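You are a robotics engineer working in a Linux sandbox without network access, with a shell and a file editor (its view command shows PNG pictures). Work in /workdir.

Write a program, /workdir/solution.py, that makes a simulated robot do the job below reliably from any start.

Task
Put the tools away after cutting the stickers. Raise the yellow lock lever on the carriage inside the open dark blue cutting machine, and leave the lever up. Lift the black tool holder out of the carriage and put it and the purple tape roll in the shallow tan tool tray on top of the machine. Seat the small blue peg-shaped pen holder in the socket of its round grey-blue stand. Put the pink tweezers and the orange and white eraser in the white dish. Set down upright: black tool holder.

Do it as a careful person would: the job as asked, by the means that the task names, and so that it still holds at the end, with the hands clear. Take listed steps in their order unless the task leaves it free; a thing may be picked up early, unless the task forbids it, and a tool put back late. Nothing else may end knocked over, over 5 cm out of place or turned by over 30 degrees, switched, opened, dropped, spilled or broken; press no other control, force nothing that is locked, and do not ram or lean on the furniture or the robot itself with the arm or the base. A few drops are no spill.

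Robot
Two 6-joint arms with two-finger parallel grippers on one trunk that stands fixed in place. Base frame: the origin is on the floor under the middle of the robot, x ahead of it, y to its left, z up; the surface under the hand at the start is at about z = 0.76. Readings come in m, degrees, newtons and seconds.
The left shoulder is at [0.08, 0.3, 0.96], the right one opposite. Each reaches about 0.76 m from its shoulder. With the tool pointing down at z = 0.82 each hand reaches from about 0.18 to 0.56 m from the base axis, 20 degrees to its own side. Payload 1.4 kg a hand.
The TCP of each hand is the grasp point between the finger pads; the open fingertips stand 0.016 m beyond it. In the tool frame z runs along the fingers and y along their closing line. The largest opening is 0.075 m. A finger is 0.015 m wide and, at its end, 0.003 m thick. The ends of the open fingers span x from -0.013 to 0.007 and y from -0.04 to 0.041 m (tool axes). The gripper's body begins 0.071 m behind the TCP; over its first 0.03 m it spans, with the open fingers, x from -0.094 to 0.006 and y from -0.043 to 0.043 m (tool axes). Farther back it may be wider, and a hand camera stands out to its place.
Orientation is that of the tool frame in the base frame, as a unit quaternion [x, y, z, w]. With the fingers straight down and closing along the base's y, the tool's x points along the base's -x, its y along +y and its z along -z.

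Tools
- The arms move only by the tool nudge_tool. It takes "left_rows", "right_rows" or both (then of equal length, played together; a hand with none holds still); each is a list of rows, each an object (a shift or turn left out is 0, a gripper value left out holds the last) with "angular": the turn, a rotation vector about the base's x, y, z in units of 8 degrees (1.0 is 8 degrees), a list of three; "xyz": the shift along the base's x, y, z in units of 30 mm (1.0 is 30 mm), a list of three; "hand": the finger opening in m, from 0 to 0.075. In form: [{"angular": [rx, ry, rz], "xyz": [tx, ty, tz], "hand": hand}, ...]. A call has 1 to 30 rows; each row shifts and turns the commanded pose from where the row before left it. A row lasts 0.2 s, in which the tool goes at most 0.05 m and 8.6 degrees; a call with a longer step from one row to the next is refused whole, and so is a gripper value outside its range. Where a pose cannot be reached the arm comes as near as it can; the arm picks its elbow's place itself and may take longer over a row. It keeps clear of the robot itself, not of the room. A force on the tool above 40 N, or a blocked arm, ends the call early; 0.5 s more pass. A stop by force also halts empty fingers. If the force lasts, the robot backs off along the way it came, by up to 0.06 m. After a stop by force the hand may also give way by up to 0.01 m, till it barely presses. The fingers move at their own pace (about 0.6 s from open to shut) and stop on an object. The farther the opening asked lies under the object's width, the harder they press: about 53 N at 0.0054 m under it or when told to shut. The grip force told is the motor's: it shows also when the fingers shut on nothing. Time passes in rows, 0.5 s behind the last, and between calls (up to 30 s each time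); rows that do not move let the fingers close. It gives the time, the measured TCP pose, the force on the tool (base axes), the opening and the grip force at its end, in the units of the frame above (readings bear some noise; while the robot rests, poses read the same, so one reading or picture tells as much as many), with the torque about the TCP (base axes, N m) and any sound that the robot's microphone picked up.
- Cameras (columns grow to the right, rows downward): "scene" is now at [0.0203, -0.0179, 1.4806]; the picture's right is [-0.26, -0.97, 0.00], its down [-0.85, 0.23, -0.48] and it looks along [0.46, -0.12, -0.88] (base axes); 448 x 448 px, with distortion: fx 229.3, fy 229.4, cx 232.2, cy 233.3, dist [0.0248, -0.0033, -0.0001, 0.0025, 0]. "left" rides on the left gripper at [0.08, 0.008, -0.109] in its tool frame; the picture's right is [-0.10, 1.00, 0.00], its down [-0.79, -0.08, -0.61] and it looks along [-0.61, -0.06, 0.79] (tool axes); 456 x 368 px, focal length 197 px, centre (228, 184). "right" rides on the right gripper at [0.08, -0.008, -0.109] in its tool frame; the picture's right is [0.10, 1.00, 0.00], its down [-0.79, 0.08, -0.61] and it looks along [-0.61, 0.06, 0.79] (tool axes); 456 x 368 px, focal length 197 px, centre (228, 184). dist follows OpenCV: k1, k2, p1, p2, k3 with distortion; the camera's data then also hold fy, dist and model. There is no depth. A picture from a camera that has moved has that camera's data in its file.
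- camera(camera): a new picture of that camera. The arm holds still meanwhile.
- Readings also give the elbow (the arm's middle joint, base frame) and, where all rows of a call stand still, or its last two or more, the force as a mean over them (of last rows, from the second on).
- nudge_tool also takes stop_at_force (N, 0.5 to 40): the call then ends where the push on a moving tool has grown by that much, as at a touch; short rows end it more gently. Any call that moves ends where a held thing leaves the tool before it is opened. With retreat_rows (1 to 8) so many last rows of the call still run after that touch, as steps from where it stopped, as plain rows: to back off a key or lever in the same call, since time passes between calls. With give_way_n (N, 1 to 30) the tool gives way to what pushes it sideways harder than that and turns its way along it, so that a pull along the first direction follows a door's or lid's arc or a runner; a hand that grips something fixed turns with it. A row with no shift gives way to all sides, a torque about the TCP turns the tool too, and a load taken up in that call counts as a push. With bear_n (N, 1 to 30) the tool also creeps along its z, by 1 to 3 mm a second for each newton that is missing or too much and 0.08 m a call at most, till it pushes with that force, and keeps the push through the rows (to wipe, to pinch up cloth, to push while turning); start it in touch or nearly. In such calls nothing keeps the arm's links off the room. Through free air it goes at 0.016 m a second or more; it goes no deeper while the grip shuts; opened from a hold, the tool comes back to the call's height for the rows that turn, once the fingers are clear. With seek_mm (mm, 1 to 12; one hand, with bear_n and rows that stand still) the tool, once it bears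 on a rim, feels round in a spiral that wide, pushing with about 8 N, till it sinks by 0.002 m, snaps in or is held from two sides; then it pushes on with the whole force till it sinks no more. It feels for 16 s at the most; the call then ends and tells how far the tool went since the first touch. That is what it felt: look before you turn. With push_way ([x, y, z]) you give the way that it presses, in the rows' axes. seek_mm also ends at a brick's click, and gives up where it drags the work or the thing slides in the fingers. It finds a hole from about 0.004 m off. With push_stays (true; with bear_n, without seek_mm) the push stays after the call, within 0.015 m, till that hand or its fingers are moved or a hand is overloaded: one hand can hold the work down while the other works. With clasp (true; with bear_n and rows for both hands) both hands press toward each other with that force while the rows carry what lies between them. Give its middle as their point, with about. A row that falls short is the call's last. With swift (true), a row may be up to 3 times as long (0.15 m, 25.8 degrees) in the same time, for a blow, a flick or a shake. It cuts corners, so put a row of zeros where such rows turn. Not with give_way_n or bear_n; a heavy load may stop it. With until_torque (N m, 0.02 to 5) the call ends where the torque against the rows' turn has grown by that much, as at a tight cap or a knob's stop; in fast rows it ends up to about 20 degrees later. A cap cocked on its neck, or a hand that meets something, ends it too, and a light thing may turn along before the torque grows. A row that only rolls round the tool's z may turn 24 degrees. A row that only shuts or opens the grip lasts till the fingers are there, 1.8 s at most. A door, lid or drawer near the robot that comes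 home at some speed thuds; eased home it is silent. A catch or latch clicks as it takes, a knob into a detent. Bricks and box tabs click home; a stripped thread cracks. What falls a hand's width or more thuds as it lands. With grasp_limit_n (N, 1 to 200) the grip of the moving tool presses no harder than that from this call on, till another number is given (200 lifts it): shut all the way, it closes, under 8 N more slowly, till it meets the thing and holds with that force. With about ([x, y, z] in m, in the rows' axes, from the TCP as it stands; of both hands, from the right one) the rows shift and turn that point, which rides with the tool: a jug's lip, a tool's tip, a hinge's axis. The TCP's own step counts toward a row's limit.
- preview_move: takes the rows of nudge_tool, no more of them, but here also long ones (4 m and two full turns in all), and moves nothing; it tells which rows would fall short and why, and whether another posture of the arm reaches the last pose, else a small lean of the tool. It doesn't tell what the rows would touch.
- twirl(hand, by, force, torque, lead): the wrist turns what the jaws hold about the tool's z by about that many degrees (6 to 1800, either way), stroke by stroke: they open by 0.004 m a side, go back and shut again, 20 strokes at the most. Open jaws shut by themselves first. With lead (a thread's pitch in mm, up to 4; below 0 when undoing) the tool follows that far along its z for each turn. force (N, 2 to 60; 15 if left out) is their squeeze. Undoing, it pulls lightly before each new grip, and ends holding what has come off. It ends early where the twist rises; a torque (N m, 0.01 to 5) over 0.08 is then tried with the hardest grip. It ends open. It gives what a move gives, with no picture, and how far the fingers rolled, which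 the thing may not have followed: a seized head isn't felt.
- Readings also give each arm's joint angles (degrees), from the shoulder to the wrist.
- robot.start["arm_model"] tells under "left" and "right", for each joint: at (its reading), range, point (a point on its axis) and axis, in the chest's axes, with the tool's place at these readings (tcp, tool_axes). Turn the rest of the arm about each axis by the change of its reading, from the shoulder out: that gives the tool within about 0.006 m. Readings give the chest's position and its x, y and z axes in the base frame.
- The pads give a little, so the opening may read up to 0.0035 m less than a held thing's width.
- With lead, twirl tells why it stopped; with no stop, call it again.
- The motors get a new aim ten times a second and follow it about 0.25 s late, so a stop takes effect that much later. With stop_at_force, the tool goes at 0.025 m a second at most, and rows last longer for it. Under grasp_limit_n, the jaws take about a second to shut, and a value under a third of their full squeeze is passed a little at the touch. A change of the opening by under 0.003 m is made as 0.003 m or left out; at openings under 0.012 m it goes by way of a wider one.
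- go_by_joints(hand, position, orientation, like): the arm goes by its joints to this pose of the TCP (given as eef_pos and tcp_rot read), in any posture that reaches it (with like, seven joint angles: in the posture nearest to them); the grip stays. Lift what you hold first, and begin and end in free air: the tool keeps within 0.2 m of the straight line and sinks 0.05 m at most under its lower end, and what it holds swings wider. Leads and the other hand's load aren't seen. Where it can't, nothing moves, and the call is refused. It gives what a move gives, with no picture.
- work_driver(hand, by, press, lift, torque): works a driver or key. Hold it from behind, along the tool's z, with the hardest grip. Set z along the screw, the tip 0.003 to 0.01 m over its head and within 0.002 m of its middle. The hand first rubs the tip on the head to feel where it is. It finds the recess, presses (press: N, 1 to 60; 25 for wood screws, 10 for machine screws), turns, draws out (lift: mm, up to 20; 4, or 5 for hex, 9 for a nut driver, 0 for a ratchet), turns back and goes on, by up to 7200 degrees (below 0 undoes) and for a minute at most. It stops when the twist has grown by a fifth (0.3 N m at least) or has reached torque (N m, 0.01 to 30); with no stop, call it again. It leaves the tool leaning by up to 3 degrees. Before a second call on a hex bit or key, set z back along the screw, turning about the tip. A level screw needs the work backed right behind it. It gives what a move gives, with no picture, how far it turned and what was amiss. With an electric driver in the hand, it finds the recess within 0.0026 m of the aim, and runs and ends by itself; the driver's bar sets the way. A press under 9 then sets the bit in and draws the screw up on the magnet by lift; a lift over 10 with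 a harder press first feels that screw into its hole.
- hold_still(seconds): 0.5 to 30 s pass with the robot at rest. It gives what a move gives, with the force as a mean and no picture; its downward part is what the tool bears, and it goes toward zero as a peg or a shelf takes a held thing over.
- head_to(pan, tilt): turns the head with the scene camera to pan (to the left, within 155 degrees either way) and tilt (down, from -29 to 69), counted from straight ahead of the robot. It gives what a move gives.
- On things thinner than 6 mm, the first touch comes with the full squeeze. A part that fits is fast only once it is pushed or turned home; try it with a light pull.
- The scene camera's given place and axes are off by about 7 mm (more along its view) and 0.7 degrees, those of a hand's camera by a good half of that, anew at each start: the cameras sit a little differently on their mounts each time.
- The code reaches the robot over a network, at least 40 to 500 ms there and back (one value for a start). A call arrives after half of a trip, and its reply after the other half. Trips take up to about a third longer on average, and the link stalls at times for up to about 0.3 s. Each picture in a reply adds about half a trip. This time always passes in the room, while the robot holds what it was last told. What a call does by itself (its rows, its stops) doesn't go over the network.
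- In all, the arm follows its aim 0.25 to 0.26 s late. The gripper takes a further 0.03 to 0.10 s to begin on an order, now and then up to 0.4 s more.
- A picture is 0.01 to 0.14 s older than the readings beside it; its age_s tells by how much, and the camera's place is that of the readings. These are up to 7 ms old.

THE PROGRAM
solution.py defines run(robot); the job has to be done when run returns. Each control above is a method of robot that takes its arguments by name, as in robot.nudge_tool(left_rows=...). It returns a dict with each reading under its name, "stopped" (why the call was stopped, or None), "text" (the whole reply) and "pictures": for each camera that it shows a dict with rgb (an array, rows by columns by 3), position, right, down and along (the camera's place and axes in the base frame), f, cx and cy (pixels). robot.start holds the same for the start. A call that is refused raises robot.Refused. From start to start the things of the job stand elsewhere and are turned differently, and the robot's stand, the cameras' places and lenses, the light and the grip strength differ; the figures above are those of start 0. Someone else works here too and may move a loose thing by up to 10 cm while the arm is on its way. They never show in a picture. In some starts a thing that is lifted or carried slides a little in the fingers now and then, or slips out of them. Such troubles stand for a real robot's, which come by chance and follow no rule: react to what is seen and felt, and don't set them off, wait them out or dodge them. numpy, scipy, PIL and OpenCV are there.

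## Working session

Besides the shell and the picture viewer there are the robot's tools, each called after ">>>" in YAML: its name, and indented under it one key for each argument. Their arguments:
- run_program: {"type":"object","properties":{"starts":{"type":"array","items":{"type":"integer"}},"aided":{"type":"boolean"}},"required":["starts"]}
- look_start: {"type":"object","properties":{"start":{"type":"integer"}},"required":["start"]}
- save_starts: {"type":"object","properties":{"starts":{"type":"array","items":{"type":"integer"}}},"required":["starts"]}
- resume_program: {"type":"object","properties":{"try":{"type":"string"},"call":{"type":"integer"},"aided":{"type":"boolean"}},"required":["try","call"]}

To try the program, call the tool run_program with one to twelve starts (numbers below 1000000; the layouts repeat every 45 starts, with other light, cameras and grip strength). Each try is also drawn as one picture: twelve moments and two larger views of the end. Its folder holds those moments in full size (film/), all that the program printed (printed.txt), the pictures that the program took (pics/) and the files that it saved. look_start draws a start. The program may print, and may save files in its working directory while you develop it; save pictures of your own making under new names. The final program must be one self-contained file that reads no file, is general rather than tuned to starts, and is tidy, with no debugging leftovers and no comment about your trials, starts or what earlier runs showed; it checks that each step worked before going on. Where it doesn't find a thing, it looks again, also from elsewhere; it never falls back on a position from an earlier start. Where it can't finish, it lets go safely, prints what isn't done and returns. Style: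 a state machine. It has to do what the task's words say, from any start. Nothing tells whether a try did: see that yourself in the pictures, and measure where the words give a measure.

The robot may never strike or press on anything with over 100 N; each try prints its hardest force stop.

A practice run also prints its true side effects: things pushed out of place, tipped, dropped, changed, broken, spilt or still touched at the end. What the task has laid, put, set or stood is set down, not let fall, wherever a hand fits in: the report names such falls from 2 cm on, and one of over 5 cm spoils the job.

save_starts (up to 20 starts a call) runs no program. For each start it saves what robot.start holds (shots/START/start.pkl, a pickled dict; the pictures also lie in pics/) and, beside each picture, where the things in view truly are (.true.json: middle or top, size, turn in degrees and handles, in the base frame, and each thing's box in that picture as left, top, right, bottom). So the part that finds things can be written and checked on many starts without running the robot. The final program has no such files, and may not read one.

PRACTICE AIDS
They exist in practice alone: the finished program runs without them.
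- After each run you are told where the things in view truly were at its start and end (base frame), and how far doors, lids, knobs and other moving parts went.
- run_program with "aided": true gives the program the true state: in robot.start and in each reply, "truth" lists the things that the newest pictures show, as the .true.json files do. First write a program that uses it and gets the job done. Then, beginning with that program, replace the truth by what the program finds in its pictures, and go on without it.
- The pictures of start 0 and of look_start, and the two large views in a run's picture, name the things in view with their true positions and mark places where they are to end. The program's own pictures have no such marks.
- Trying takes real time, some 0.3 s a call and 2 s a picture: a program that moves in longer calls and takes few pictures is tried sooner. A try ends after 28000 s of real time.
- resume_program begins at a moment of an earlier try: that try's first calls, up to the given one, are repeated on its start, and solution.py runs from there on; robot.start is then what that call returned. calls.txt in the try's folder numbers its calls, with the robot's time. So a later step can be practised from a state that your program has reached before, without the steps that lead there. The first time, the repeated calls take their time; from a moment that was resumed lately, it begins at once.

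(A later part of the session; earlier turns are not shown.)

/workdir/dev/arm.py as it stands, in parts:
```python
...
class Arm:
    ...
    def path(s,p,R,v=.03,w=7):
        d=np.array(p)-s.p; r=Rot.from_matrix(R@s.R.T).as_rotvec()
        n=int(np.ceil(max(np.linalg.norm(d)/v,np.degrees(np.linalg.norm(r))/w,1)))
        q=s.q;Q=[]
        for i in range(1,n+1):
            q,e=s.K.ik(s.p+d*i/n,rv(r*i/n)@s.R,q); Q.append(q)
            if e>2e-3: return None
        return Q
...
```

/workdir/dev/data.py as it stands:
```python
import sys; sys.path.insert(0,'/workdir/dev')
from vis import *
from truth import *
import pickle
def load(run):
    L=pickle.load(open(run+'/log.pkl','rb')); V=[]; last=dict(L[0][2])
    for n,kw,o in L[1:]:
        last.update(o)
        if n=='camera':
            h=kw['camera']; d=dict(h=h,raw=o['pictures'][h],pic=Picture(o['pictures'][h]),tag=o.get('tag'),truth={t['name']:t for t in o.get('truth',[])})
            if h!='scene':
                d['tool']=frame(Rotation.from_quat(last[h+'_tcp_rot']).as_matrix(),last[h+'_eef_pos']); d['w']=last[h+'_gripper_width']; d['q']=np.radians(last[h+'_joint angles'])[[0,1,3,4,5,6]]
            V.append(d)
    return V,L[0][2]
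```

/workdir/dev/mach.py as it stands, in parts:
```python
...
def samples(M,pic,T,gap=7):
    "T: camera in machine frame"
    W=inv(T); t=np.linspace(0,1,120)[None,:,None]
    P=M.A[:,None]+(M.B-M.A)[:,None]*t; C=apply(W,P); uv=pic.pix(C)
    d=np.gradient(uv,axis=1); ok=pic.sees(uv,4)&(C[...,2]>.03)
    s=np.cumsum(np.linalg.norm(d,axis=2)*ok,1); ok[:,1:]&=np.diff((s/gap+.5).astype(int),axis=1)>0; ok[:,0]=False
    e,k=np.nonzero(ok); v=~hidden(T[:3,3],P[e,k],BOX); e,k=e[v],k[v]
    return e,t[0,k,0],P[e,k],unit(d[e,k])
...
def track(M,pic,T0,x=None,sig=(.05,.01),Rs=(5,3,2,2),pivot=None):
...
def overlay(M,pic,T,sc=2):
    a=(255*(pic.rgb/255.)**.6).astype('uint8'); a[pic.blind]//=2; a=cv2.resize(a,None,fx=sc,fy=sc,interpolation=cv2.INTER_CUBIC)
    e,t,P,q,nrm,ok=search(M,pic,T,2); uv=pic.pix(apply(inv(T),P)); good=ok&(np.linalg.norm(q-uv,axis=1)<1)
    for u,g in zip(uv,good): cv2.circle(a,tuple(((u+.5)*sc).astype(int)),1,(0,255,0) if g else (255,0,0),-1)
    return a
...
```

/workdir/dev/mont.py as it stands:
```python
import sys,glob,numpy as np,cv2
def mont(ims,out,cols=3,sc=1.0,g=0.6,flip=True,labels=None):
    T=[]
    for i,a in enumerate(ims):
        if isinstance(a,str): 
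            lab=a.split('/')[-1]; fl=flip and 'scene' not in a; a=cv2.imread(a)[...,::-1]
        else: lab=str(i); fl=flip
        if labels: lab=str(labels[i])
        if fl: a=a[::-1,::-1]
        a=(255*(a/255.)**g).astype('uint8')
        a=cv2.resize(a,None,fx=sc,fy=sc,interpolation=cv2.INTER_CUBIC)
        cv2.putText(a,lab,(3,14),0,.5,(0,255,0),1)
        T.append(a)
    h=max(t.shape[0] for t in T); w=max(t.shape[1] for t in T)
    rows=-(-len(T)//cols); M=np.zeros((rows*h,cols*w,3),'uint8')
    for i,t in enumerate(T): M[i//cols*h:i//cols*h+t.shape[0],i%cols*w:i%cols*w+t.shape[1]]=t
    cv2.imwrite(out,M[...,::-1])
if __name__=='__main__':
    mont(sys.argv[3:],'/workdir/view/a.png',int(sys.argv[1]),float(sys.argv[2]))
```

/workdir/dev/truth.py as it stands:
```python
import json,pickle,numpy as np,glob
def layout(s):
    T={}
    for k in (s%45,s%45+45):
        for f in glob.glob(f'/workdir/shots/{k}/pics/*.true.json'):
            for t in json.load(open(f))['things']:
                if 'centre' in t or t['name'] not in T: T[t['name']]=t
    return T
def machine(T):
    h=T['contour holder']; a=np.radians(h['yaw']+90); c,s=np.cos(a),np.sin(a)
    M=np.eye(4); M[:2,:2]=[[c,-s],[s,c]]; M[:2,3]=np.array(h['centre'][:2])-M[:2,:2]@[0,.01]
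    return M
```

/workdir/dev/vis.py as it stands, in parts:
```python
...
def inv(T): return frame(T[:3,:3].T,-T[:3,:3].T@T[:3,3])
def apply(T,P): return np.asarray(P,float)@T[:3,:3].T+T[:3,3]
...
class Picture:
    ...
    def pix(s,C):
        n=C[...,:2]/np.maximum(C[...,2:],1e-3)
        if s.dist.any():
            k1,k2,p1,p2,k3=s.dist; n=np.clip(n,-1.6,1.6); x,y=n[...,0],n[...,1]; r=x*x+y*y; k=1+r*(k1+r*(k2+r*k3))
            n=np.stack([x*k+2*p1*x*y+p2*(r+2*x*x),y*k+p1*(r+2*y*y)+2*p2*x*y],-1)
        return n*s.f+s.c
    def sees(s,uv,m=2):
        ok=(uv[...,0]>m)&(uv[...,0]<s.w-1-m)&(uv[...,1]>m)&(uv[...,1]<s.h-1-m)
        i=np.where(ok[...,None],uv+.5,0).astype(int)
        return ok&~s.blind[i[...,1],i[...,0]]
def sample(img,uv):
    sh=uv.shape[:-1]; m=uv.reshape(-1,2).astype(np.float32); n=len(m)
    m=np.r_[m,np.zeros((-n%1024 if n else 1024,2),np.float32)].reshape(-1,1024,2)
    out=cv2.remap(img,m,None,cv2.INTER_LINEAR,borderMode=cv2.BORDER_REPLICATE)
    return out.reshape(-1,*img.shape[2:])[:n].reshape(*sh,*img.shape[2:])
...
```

View /workdir/view/a.png

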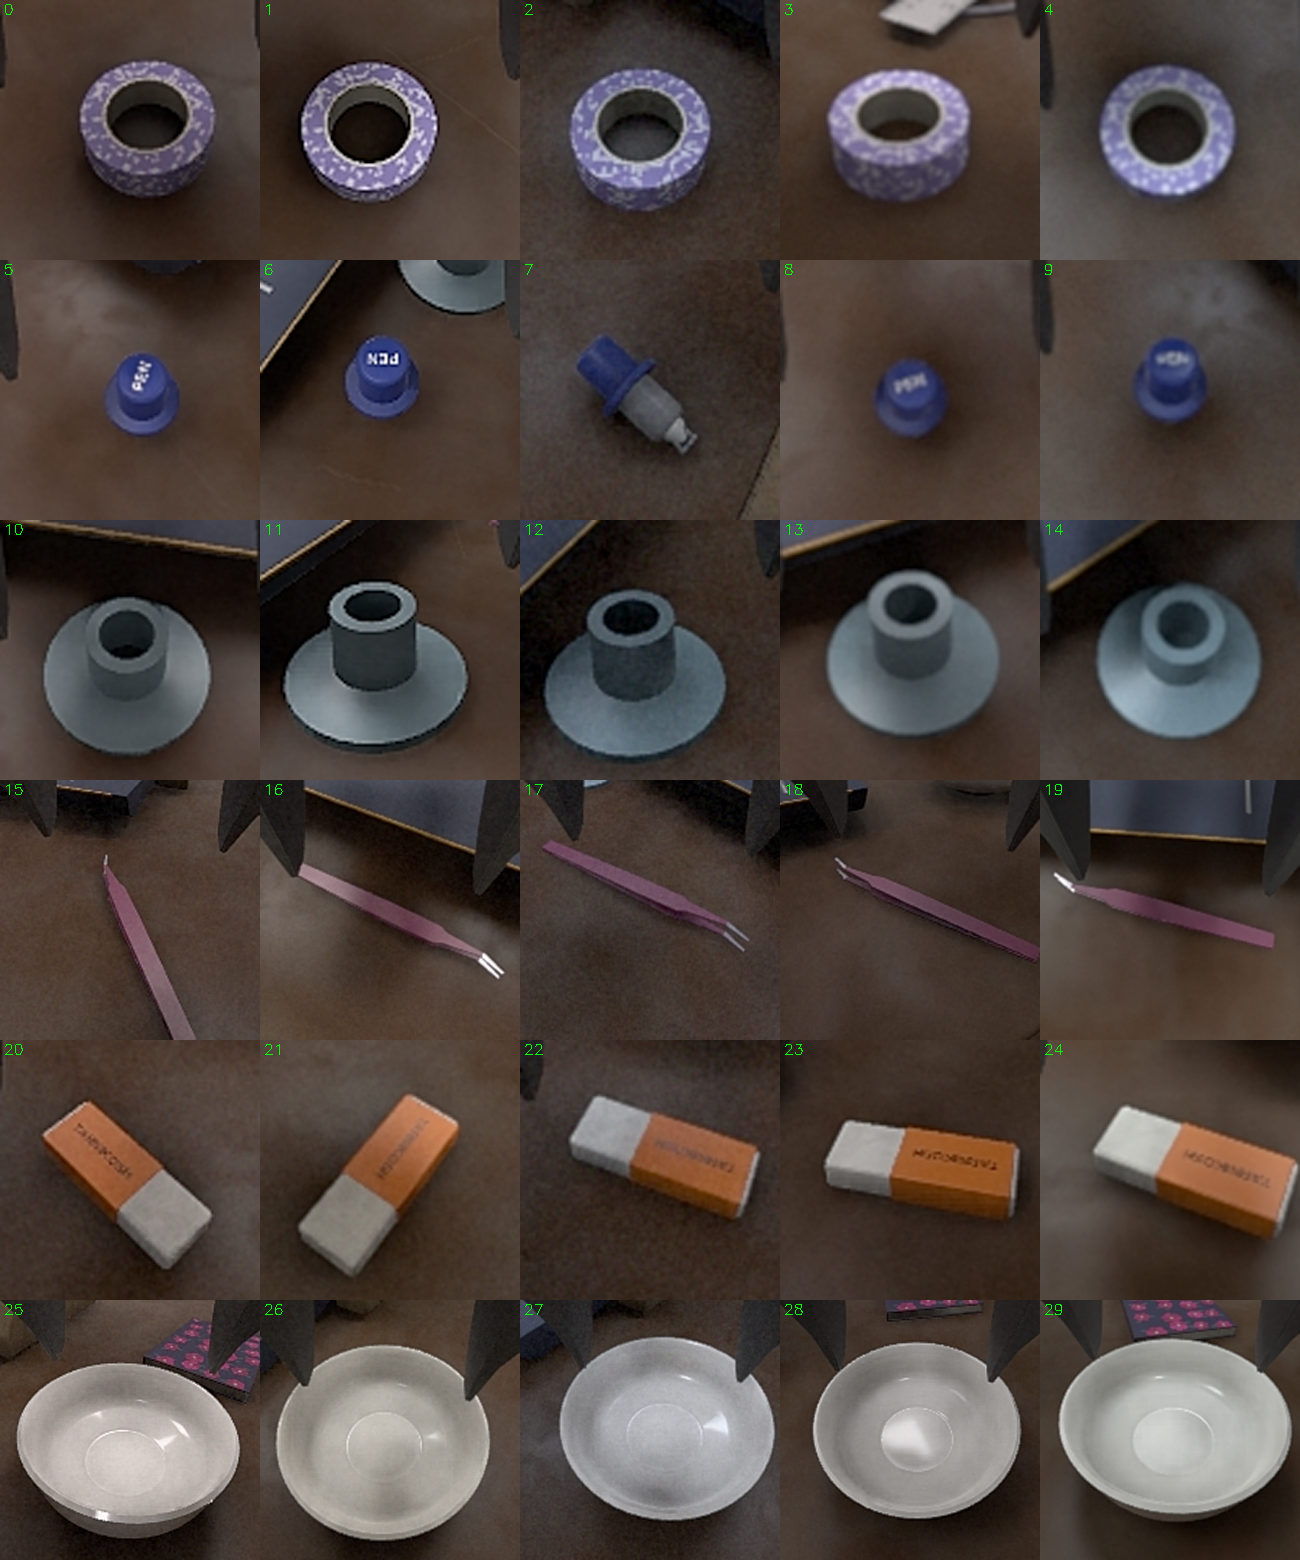

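```bash
cd /workdir; cat >> dev/mach.py <<'E'
def coarse(M,pic,T0,spread=(.06,.01),rng=np.random.default_rng(0),pivot=None):
    "best few starting offsets by a shrinking random search"
    pivot=T0[:3,3]+.13*T0[:3,2] if pivot is None else pivot
    e,t,P,tan=samples(M,pic,T0,14)
    if len(e)<8: return []
    nrm=tan[:,::-1]*[-1,1]; S=np.repeat(spread,3); sig=M.sig[e]/(M.sig[e]**2).sum(1)[:,None]
    w=1/np.sqrt(np.bincount(e)[e]); X=rng.normal(size=(3000,6))*S*.7; X[0]=0
    img=np.dstack([pic.lum,pic.blue]); rid=M.ridge[e]
    for level,(blur,step) in enumerate(((2.5,.25),(1.8,.12),(1.2,.06),(1.,.03))):
        g=cv2.GaussianBlur(img,(0,0),blur); d=1.3*blur+.5
        Rm=Rotation.from_rotvec(X[:,:3]).as_matrix()
        Q=np.einsum('kji,knj->kni',Rm,P[None]-pivot-X[:,None,3:])+pivot
        uv=pic.pix(apply(inv(T0),Q))
        a=sample(g,uv-d*nrm);b=sample(g,uv);c=sample(g,uv+d*nrm)
        r=np.where(rid[:,None],(2*b-a-c)*blur*.8,(c-a)*1.1)/((a+b+c)[...,:1]/3+15)
        sc=(np.clip((r*sig).sum(2),-.3,.9)*pic.sees(uv))@w/w.sum()-.004*((X/S)**2).sum(1)
        o=np.argsort(-sc)
        if level==3: break
        best=X[o[:60]]; X=np.r_[best,np.repeat(best,20,0)+rng.normal(size=(1200,6))*S*step]
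    out=[]
    for i in o[:400]:
        if all(np.abs((X[i]-y)/S).max()>.3 for y in out): out.append(X[i])
        if len(out)==4: break
    return out
def locate(M,pic,T0,spread=(.06,.01),pivot=None):
    res=[track(M,pic,T0,x,spread,pivot=pivot) for x in coarse(M,pic,T0,spread,pivot=pivot)]
    return max(res,key=lambda r:r[1]) if res else (T0,0,0,None)
def finger_blind(pic,w,Tc):
    "Tc: camera in tool frame"
    m=np.zeros((pic.h,pic.w),np.uint8); W=inv(Tc)
    parts=[[(x,y,z) for x in(-.094,.008) for y in(-.05,.05) for z in(-.069,-.085)]]
    for s in(-1,1):
        a=s*(w/2-.001)
        parts.append([(x,a+s*y,z) for xs,ys,z in(((-.014,.008),(0,.005),.017),((-.05,.008),(0,.027),-.035),((-.07,.008),(0,.027),-.071)) for x in xs for y in ys])
    for P in parts:
        cv2.fillConvexPoly(m,cv2.convexHull(np.round(pic.pix(apply(W,P))).astype(np.int32)),1)
    pic.blind=cv2.dilate(m,np.ones((11,11)))>0
E
cat > /tmp/m2.py <<'E'
import sys; sys.path.insert(0,'dev')
from mach import *
from data import *
from mont import mont
import time
np.set_printoptions(suppress=True,linewidth=200)
M=pickle.load(open('dev/model.pkl','rb')); D=[]; t0=time.time()
for s in (29,7,23,3,37,30):
    V,st=load(f'runs/008_start{s}'); TM=machine(layout(s))
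    for d in V:
        if d['tag'] not in('machine','near'): continue
        pic=d['pic']; finger_blind(pic,d['w'],inv(d['tool'])@pic.T); d['T0']=inv(TM)@pic.T; d['s']=s; d['TM']=TM; d['sig']=(.06,.01)
        d['T'],d['ok'],d['n'],d['o']=locate(M,pic,d['T0']); D.append(d)
print(time.time()-t0,len(D)); print(np.round([d['ok'] for d in D],2))
pickle.dump(D,open('/tmp/D.pkl','wb'))
bad=sorted(D,key=lambda d:d['ok'])
mont([overlay(M,d['pic'],d['T'],1) for d in bad[:8]],'view/a.png',4,1,1,labels=['%d %.2f'%(d['s'],d['ok']) for d in bad[:8]])
E
python3 /tmp/m2.py
```

```text
24.377313375473022 138
[0.99 0.96 1.   0.98 0.95 0.98 1.   0.98 0.96 0.96 0.86 0.87 0.83 0.97 0.95 0.92 0.96 0.97 1.   0.98 0.99 0.99 0.79 0.99 0.97 0.99 0.99 0.97 0.97 0.86 1.   0.99 0.82 0.74 0.95 0.92 0.96 0.96 0.98
 1.   0.99 0.88 0.93 0.99 0.94 0.98 0.97 0.73 1.   0.95 0.99 0.91 0.98 0.77 0.95 0.82 0.77 0.92 0.86 0.97 0.99 0.92 0.13 0.92 0.94 0.99 0.94 0.98 0.87 1.   0.92 0.83 0.96 0.93 0.99 1.   0.97 0.99
 0.97 0.81 0.92 0.83 0.98 0.89 0.99 0.99 0.98 1.   1.   0.97 0.98 0.94 0.99 0.96 0.97 0.98 0.98 0.94 1.   0.92 0.98 0.99 0.87 0.94 0.81 0.97 0.99 0.91 0.99 0.94 0.99 0.99 0.91 0.98 0.98 1.   0.97
 0.98 0.97 0.92 0.98 0.97 0.96 0.96 0.95 0.87 0.94 0.84 0.96 0.97 0.97 0.98 1.   0.92 0.9  0.85 0.8  0.93]
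```

View /workdir/view/a.png

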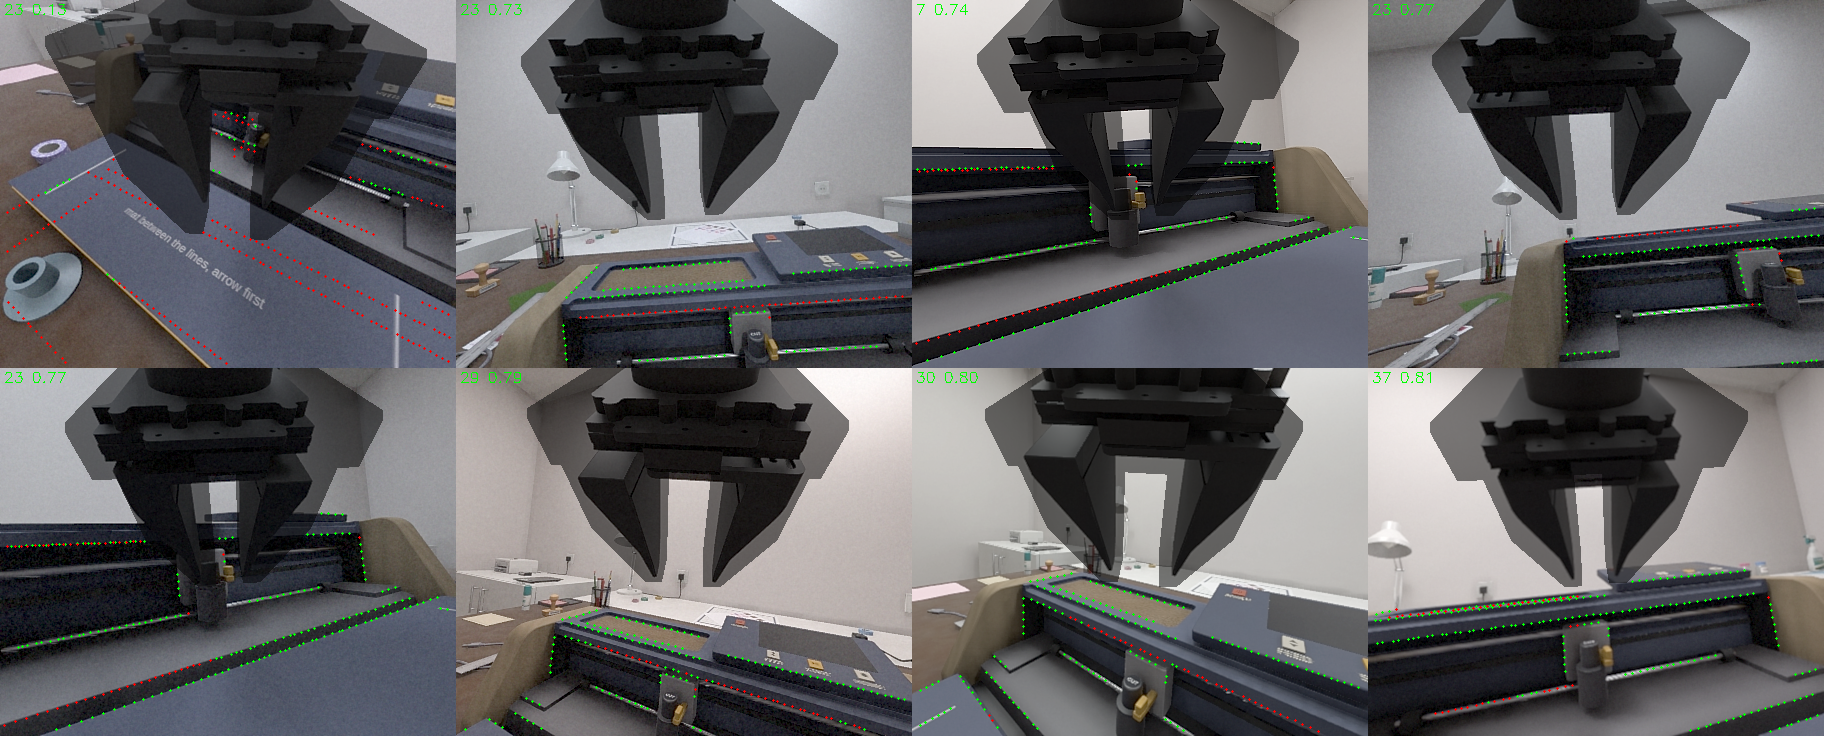

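```bash
cd /workdir; ls; ls dev runs; wc -l dev/*.py; cat solution.py
```

```text
dev
pics
runs
shots
solution.py
start0
view
dev:
__pycache__
arm.py
ba.py
ba4.pkl
data.py
hough.py
jan.py
kin.py
lib.py
mach.py
model.pkl
mont.py
ortho.py
reach.py
sfm.py
tab.py
truth.py
vis.py

runs:
002_start1
005_start0
006_start1
007_start4
008_start23
008_start29
008_start3
008_start30
008_start37
008_start7
   42 dev/arm.py
   51 dev/ba.py
   14 dev/data.py
   54 dev/hough.py
   21 dev/jan.py
   34 dev/kin.py
   19 dev/lib.py
  149 dev/mach.py
   19 dev/mont.py
   24 dev/ortho.py
   13 dev/reach.py
   52 dev/sfm.py
   14 dev/tab.py
   12 dev/truth.py
   46 dev/vis.py
  564 total
import sys,os
sys.path.insert(0,'/workdir/dev')
from arm import *
from truth import *
def run(robot):
    L=Log(robot); out=open('out.txt','w'); rng=np.random.default_rng(int(robot.start['head pan, tilt'][1]*100))
    T={t['name']:t for t in robot.start['truth']}; M=machine(T); H=np.array(T['contour holder']['centre'])
    A={h:Arm(L,h) for h in ('left','right')}
    def cam(h,tag): o=L('camera',camera=h); o['tag']=tag
    for h,sg in (('left',1),('right',-1)):
        a=A[h]; a.go(a.p+[0,0,.1],a.R); a.go([.45,sg*.33,1.1],tool(0,60)); cam(h,'f75')
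        for w in (40,20,0): L('nudge_tool',**{h+'_rows':[{'hand':w/1e3}]}); cam(h,'f%d'%w)
        a.go([.2,sg*.55,1.0],tool(sg*60,10),hand=.075)
    L('head_to',pan=0,tilt=55); cam('scene','park')
    for h,sg,obs in (('left',1,['washi tape','pen holder','holder stand']),('right',-1,['craft tweezers','eraser','sorting dish'])):
        a=A[h]; a.go([.38,sg*.3,1.0],tool(0,10)); k=0; n=0
        while k<9 and n<300:
            n+=1
            l=rng.uniform(-5,70); hd=rng.uniform(-40,40)
            p=np.array([H[0]+rng.uniform(-.25,-.06),H[1]+sg*rng.uniform(-.05,.2),rng.uniform(.89,1.03)])
            if p[2]>.98: p[0]+=.08
            if p[2]<.95 and p[0]>H[0]-.09: continue
            if a.go(p,tool(hd,l),hand=.04) is None: continue
            cam(h,'machine'); k+=1
        if h=='left':
            a.go(H+[-.12,0.02,.09],tool(-15,50))
            for d,hd,l in (((-.07,0,.04),-15,55),((-.04,0,.03),-20,55),((-.04,0,.025),0,58),((-.05,0,.1),-10,60),((0.02,.1,.13),-10,65)):
                if a.go(H+d,tool(hd,l),hand=.03) is not None: cam(h,'near')
        a.go([.38,sg*.3,.98],tool(0,10),hand=.075)
        for o in obs:
            if o not in T: continue
            c=np.array(T[o].get('centre',T[o].get('top'))); b=np.degrees(np.arctan2(c[1]-sg*.3,c[0]-.06)); k=0
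            for dz in (.13,.08,.055):
                for n in range(60):
                    l=rng.uniform(-15,35); hd=b+rng.uniform(-50,50); R=tool(hd,l)
                    p=np.r_[c[:2],.77+dz+(.025 if o in('sorting dish','pen holder') else 0)]-.02*R[:,2]*[1,1,0]
                    if a.path(p,R) is None: continue
                    if dz==.13 and a.path(np.r_[p[:2],.95],R) is not None: a.go(np.r_[p[:2],.95],R)
                    if a.go(p,R) is not None: cam(h,o); break
            a.go(np.r_[a.p[:2],.95],a.R)
        a.go([.2,sg*.55,1.0],tool(sg*60,10))
    cam('scene','end')
    L.save()
```

```bash
cd /workdir/dev; cat kin.py lib.py arm.py truth.py data.py vis.py
```

```text
import numpy as np, pickle
from scipy.spatial.transform import Rotation as Rot
def rv(v): return Rot.from_rotvec(v).as_matrix()
def unit(v): v=np.asarray(v,float); return v/np.linalg.norm(v)
class Kin:
    def __init__(s,start,side):
        m=start['arm_model'][side]; k=[0,1,3,4,5,6]
        s.q0=np.radians(m['at'])[k]; s.rng=np.radians(m['range'])[k]
        c=np.array(start['chest position'])
        s.pt=np.array(m['point'])[k]+c; s.ax=np.array([unit(a) for a in np.array(m['axis'])[k]])
        s.p0=np.array(m['tcp'])+c; s.R0=Rot.from_matrix(np.array(m['tool_axes']).T).as_matrix()
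    def fk(s,q,jac=False):
        R=np.eye(3); t=np.zeros(3); A=[];P=[]
        for i in range(6):
            a=R@s.ax[i]; p=R@s.pt[i]+t; A.append(a);P.append(p)
            Q=rv(a*(q[i]-s.q0[i])); R=Q@R; t=Q@(t-p)+p
        p=R@s.p0+t; R=R@s.R0
        if not jac: return p,R
        A=np.array(A);P=np.array(P)
        return p,R,np.vstack([np.cross(A,p-P).T,A.T]),P
    def ik(s,p,R,q=None,n=60):
        q=s.q0.copy() if q is None else q.copy()
        W=np.array([1,1,1,.2,.2,.2])
        for i in range(n):
            a,B,J,_=s.fk(q,True)
            e=np.r_[p-a,Rot.from_matrix(R@B.T).as_rotvec()]*W
            if np.linalg.norm(e)<1e-5:break
            J=J*W[:,None]
            d=J.T@np.linalg.solve(J@J.T+1e-4*np.eye(6),e)
            q=np.clip(q+d/max(1,abs(d).max()/.3),s.rng[:,0],s.rng[:,1])
        return q,np.linalg.norm(e)
def tool(heading,lean,roll=0):
    "heading: deg about z; lean: fingers swing from straight down toward the heading"
    return rv([0,0,np.radians(heading)])@rv([0,-np.radians(lean),0])@np.diag([-1.,1,-1])@rv([0,0,np.radians(roll)])
import numpy as np, pickle, sys
sys.path.insert(0,'/workdir/dev')
from kin import *
class Log:
    def __init__(s,robot):
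        s.r=robot; s.last=dict(robot.start); s.L=[('start',{},robot.start)]
    def __call__(s,name,**kw):
        o=getattr(s.r,name)(**kw); s.L.append((name,kw,o)); s.last.update(o); return o
    def save(s): pickle.dump(s.L,open('log.pkl','wb'))
    def pose(s,h): return np.array(s.last[h+'_eef_pos']),Rot.from_quat(s.last[h+'_tcp_rot']).as_matrix()
    def go(s,h,p,R,hand=None,v=.03,w=7,still=0,**kw):
        a,A=s.pose(h); d=np.array(p)-a; r=np.degrees(Rot.from_matrix(R@A.T).as_rotvec())
        n=int(np.ceil(max(np.linalg.norm(d)/v,np.linalg.norm(r)/w,1)))
        row={'xyz':list(d/n/.03),'angular':list(r/n/8)}
        if hand is not None: row['hand']=hand
        o=s('nudge_tool',**{h+'_rows':[row]*n+[{}]*still},**kw)
        b,B=s.pose(h)
        print(h,'go',np.round(p,4),'err mm',np.round((b-p)*1e3,1),'deg',np.round(np.degrees(Rot.from_matrix(B@R.T).as_rotvec()),1),'F',o[h+'_ft_force'],o['stopped'],'t',o['t'],list(o.get('pictures',{})))
        return o
import numpy as np, pickle, sys
sys.path.insert(0,'/workdir/dev')
from kin import *
from lib import Log
from scipy.spatial.transform import Slerp
BAND=np.radians([.22,.9,.6,.5,.3,.35])
class Arm:
    def __init__(s,L,h):
        s.L=L;s.h=h;s.K=Kin(L.r.start,h); s.q=s.K.q0.copy(); s.read(); s.cmd=s.q.copy(); s.exact=s.q.copy()
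    def read(s):
        s.p,s.R=s.L.pose(s.h)
        q=np.radians(s.L.last[s.h+'_joint angles'])[[0,1,3,4,5,6]]
        s.q,_=s.K.ik(s.p,s.R,q)
    def path(s,p,R,v=.03,w=7):
        d=np.array(p)-s.p; r=Rot.from_matrix(R@s.R.T).as_rotvec()
        n=int(np.ceil(max(np.linalg.norm(d)/v,np.degrees(np.linalg.norm(r))/w,1)))
        q=s.q;Q=[]
        for i in range(1,n+1):
            q,e=s.K.ik(s.p+d*i/n,rv(r*i/n)@s.R,q); Q.append(q)
            if e>2e-3: return None
        return Q
    def run(s,Q,hand=None,comp=1.,**kw):
        rows=[];c=s.cmd; prev=s.q; off=c-s.q; a,A=s.K.fk(c); q0=s.q.copy()
        for q in Q:
            dq=q-prev; k=np.clip(abs(dq)/np.radians(.08),0,1)
            off=np.where(k>=1,comp*BAND*np.sign(dq),np.clip(off,-.7*BAND,.7*BAND)); prev=np.where(k>=1,q,prev)
            c=prev+off; b,B=s.K.fk(c)
            m=int(np.ceil(max(np.linalg.norm(b-a)/.048,Rot.from_matrix(B@A.T).magnitude()/np.radians(8.3),1e-6)))
            rows+=[{'xyz':list((b-a)/.03/m),'angular':list(np.degrees(Rot.from_matrix(B@A.T).as_rotvec())/8/m)} for _ in range(m)]; a,A=b,B
        if hand is not None: rows[0]['hand']=hand
        for i in range(0,len(rows),30): o=s.L('nudge_tool',**{s.h+'_rows':rows[i:i+30]},**kw)
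        s.cmd=c; s.read()
        return o
    def go(s,p,R,hand=None,v=.03,w=7,n=0,log=None,**kw):
        Q=s.path(p,R,v,w)
        if Q is None: return None
        E=[]
        o=s.run(Q,hand,**kw); E.append((s.p-p)*1e3)
        for i in range(n):
            s.run(Q[-1:]); E.append((s.p-p)*1e3)
        if log: print(np.round(p,3),*[np.round(e,1) for e in E],np.round(np.degrees(s.q-Q[-1]),2),o['stopped'],file=log)
        return o
import json,pickle,numpy as np,glob
def layout(s):
    T={}
    for k in (s%45,s%45+45):
        for f in glob.glob(f'/workdir/shots/{k}/pics/*.true.json'):
            for t in json.load(open(f))['things']:
                if 'centre' in t or t['name'] not in T: T[t['name']]=t
    return T
def machine(T):
    h=T['contour holder']; a=np.radians(h['yaw']+90); c,s=np.cos(a),np.sin(a)
    M=np.eye(4); M[:2,:2]=[[c,-s],[s,c]]; M[:2,3]=np.array(h['centre'][:2])-M[:2,:2]@[0,.01]
    return M
import sys; sys.path.insert(0,'/workdir/dev')
from vis import *
from truth import *
import pickle
def load(run):
    L=pickle.load(open(run+'/log.pkl','rb')); V=[]; last=dict(L[0][2])
    for n,kw,o in L[1:]:
        last.update(o)
        if n=='camera':
            h=kw['camera']; d=dict(h=h,raw=o['pictures'][h],pic=Picture(o['pictures'][h]),tag=o.get('tag'),truth={t['name']:t for t in o.get('truth',[])})
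            if h!='scene':
                d['tool']=frame(Rotation.from_quat(last[h+'_tcp_rot']).as_matrix(),last[h+'_eef_pos']); d['w']=last[h+'_gripper_width']; d['q']=np.radians(last[h+'_joint angles'])[[0,1,3,4,5,6]]
            V.append(d)
    return V,L[0][2]
import numpy as np, cv2
from scipy.spatial.transform import Rotation
from scipy.ndimage import gaussian_filter1d
def rv(v): return Rotation.from_rotvec(v).as_matrix()
def unit(v): v=np.asarray(v,float); return v/(np.linalg.norm(v,axis=-1,keepdims=True)+1e-12)
def frame(R=None,p=(0,0,0)):
    T=np.eye(4); T[:3,3]=p
    if R is not None: T[:3,:3]=R
    return T
def inv(T): return frame(T[:3,:3].T,-T[:3,:3].T@T[:3,3])
def apply(T,P): return np.asarray(P,float)@T[:3,:3].T+T[:3,3]
def shifted(T,x,pivot):
    R=rv(x[:3]); return frame(R,pivot-R@pivot+x[3:6])@T
class Picture:
    def __init__(s,d):
        s.rgb=np.asarray(d['rgb']); s.h,s.w=s.rgb.shape[:2]
        s.T=frame(Rotation.from_matrix(np.c_[d['right'],d['down'],d['along']]).as_matrix(),d['position'])
        s.f=np.array([d['f'],d.get('fy',d['f'])]); s.c=np.array([d['cx'],d['cy']])-.5
        s.dist=np.array(d.get('dist',np.zeros(5)),float)
        s.blind=np.zeros((s.h,s.w),bool)
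        g=s.rgb.astype(np.float32); 
        lum=g.mean(2)
        s.lum=lum; s.blue=g[...,2]-g[...,0]
        s.norm=1/(cv2.GaussianBlur(lum,(0,0),3)+15)
    def pix(s,C):
        n=C[...,:2]/np.maximum(C[...,2:],1e-3)
        if s.dist.any():
            k1,k2,p1,p2,k3=s.dist; n=np.clip(n,-1.6,1.6); x,y=n[...,0],n[...,1]; r=x*x+y*y; k=1+r*(k1+r*(k2+r*k3))
            n=np.stack([x*k+2*p1*x*y+p2*(r+2*x*x),y*k+p1*(r+2*y*y)+2*p2*x*y],-1)
        return n*s.f+s.c
    def sees(s,uv,m=2):
        ok=(uv[...,0]>m)&(uv[...,0]<s.w-1-m)&(uv[...,1]>m)&(uv[...,1]<s.h-1-m)
        i=np.where(ok[...,None],uv+.5,0).astype(int)
        return ok&~s.blind[i[...,1],i[...,0]]
def sample(img,uv):
    sh=uv.shape[:-1]; m=uv.reshape(-1,2).astype(np.float32); n=len(m)
    m=np.r_[m,np.zeros((-n%1024 if n else 1024,2),np.float32)].reshape(-1,1024,2)
    out=cv2.remap(img,m,None,cv2.INTER_LINEAR,borderMode=cv2.BORDER_REPLICATE)
    return out.reshape(-1,*img.shape[2:])[:n].reshape(*sh,*img.shape[2:])
def hidden(eye,P,boxes):
    d=P-eye; d=np.where(abs(d)<1e-9,1e-9,d); out=np.zeros(len(P),bool); L=np.linalg.norm(d,axis=1)
    for lo,hi in boxes:
        a=(np.array(lo)-eye)/d; b=(np.array(hi)-eye)/d
        t0=np.minimum(a,b).max(1); t1=np.maximum(a,b).min(1)
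        out|=(t0<t1)&(t1>0)&((1-t0)*L>.004)
    return out
```

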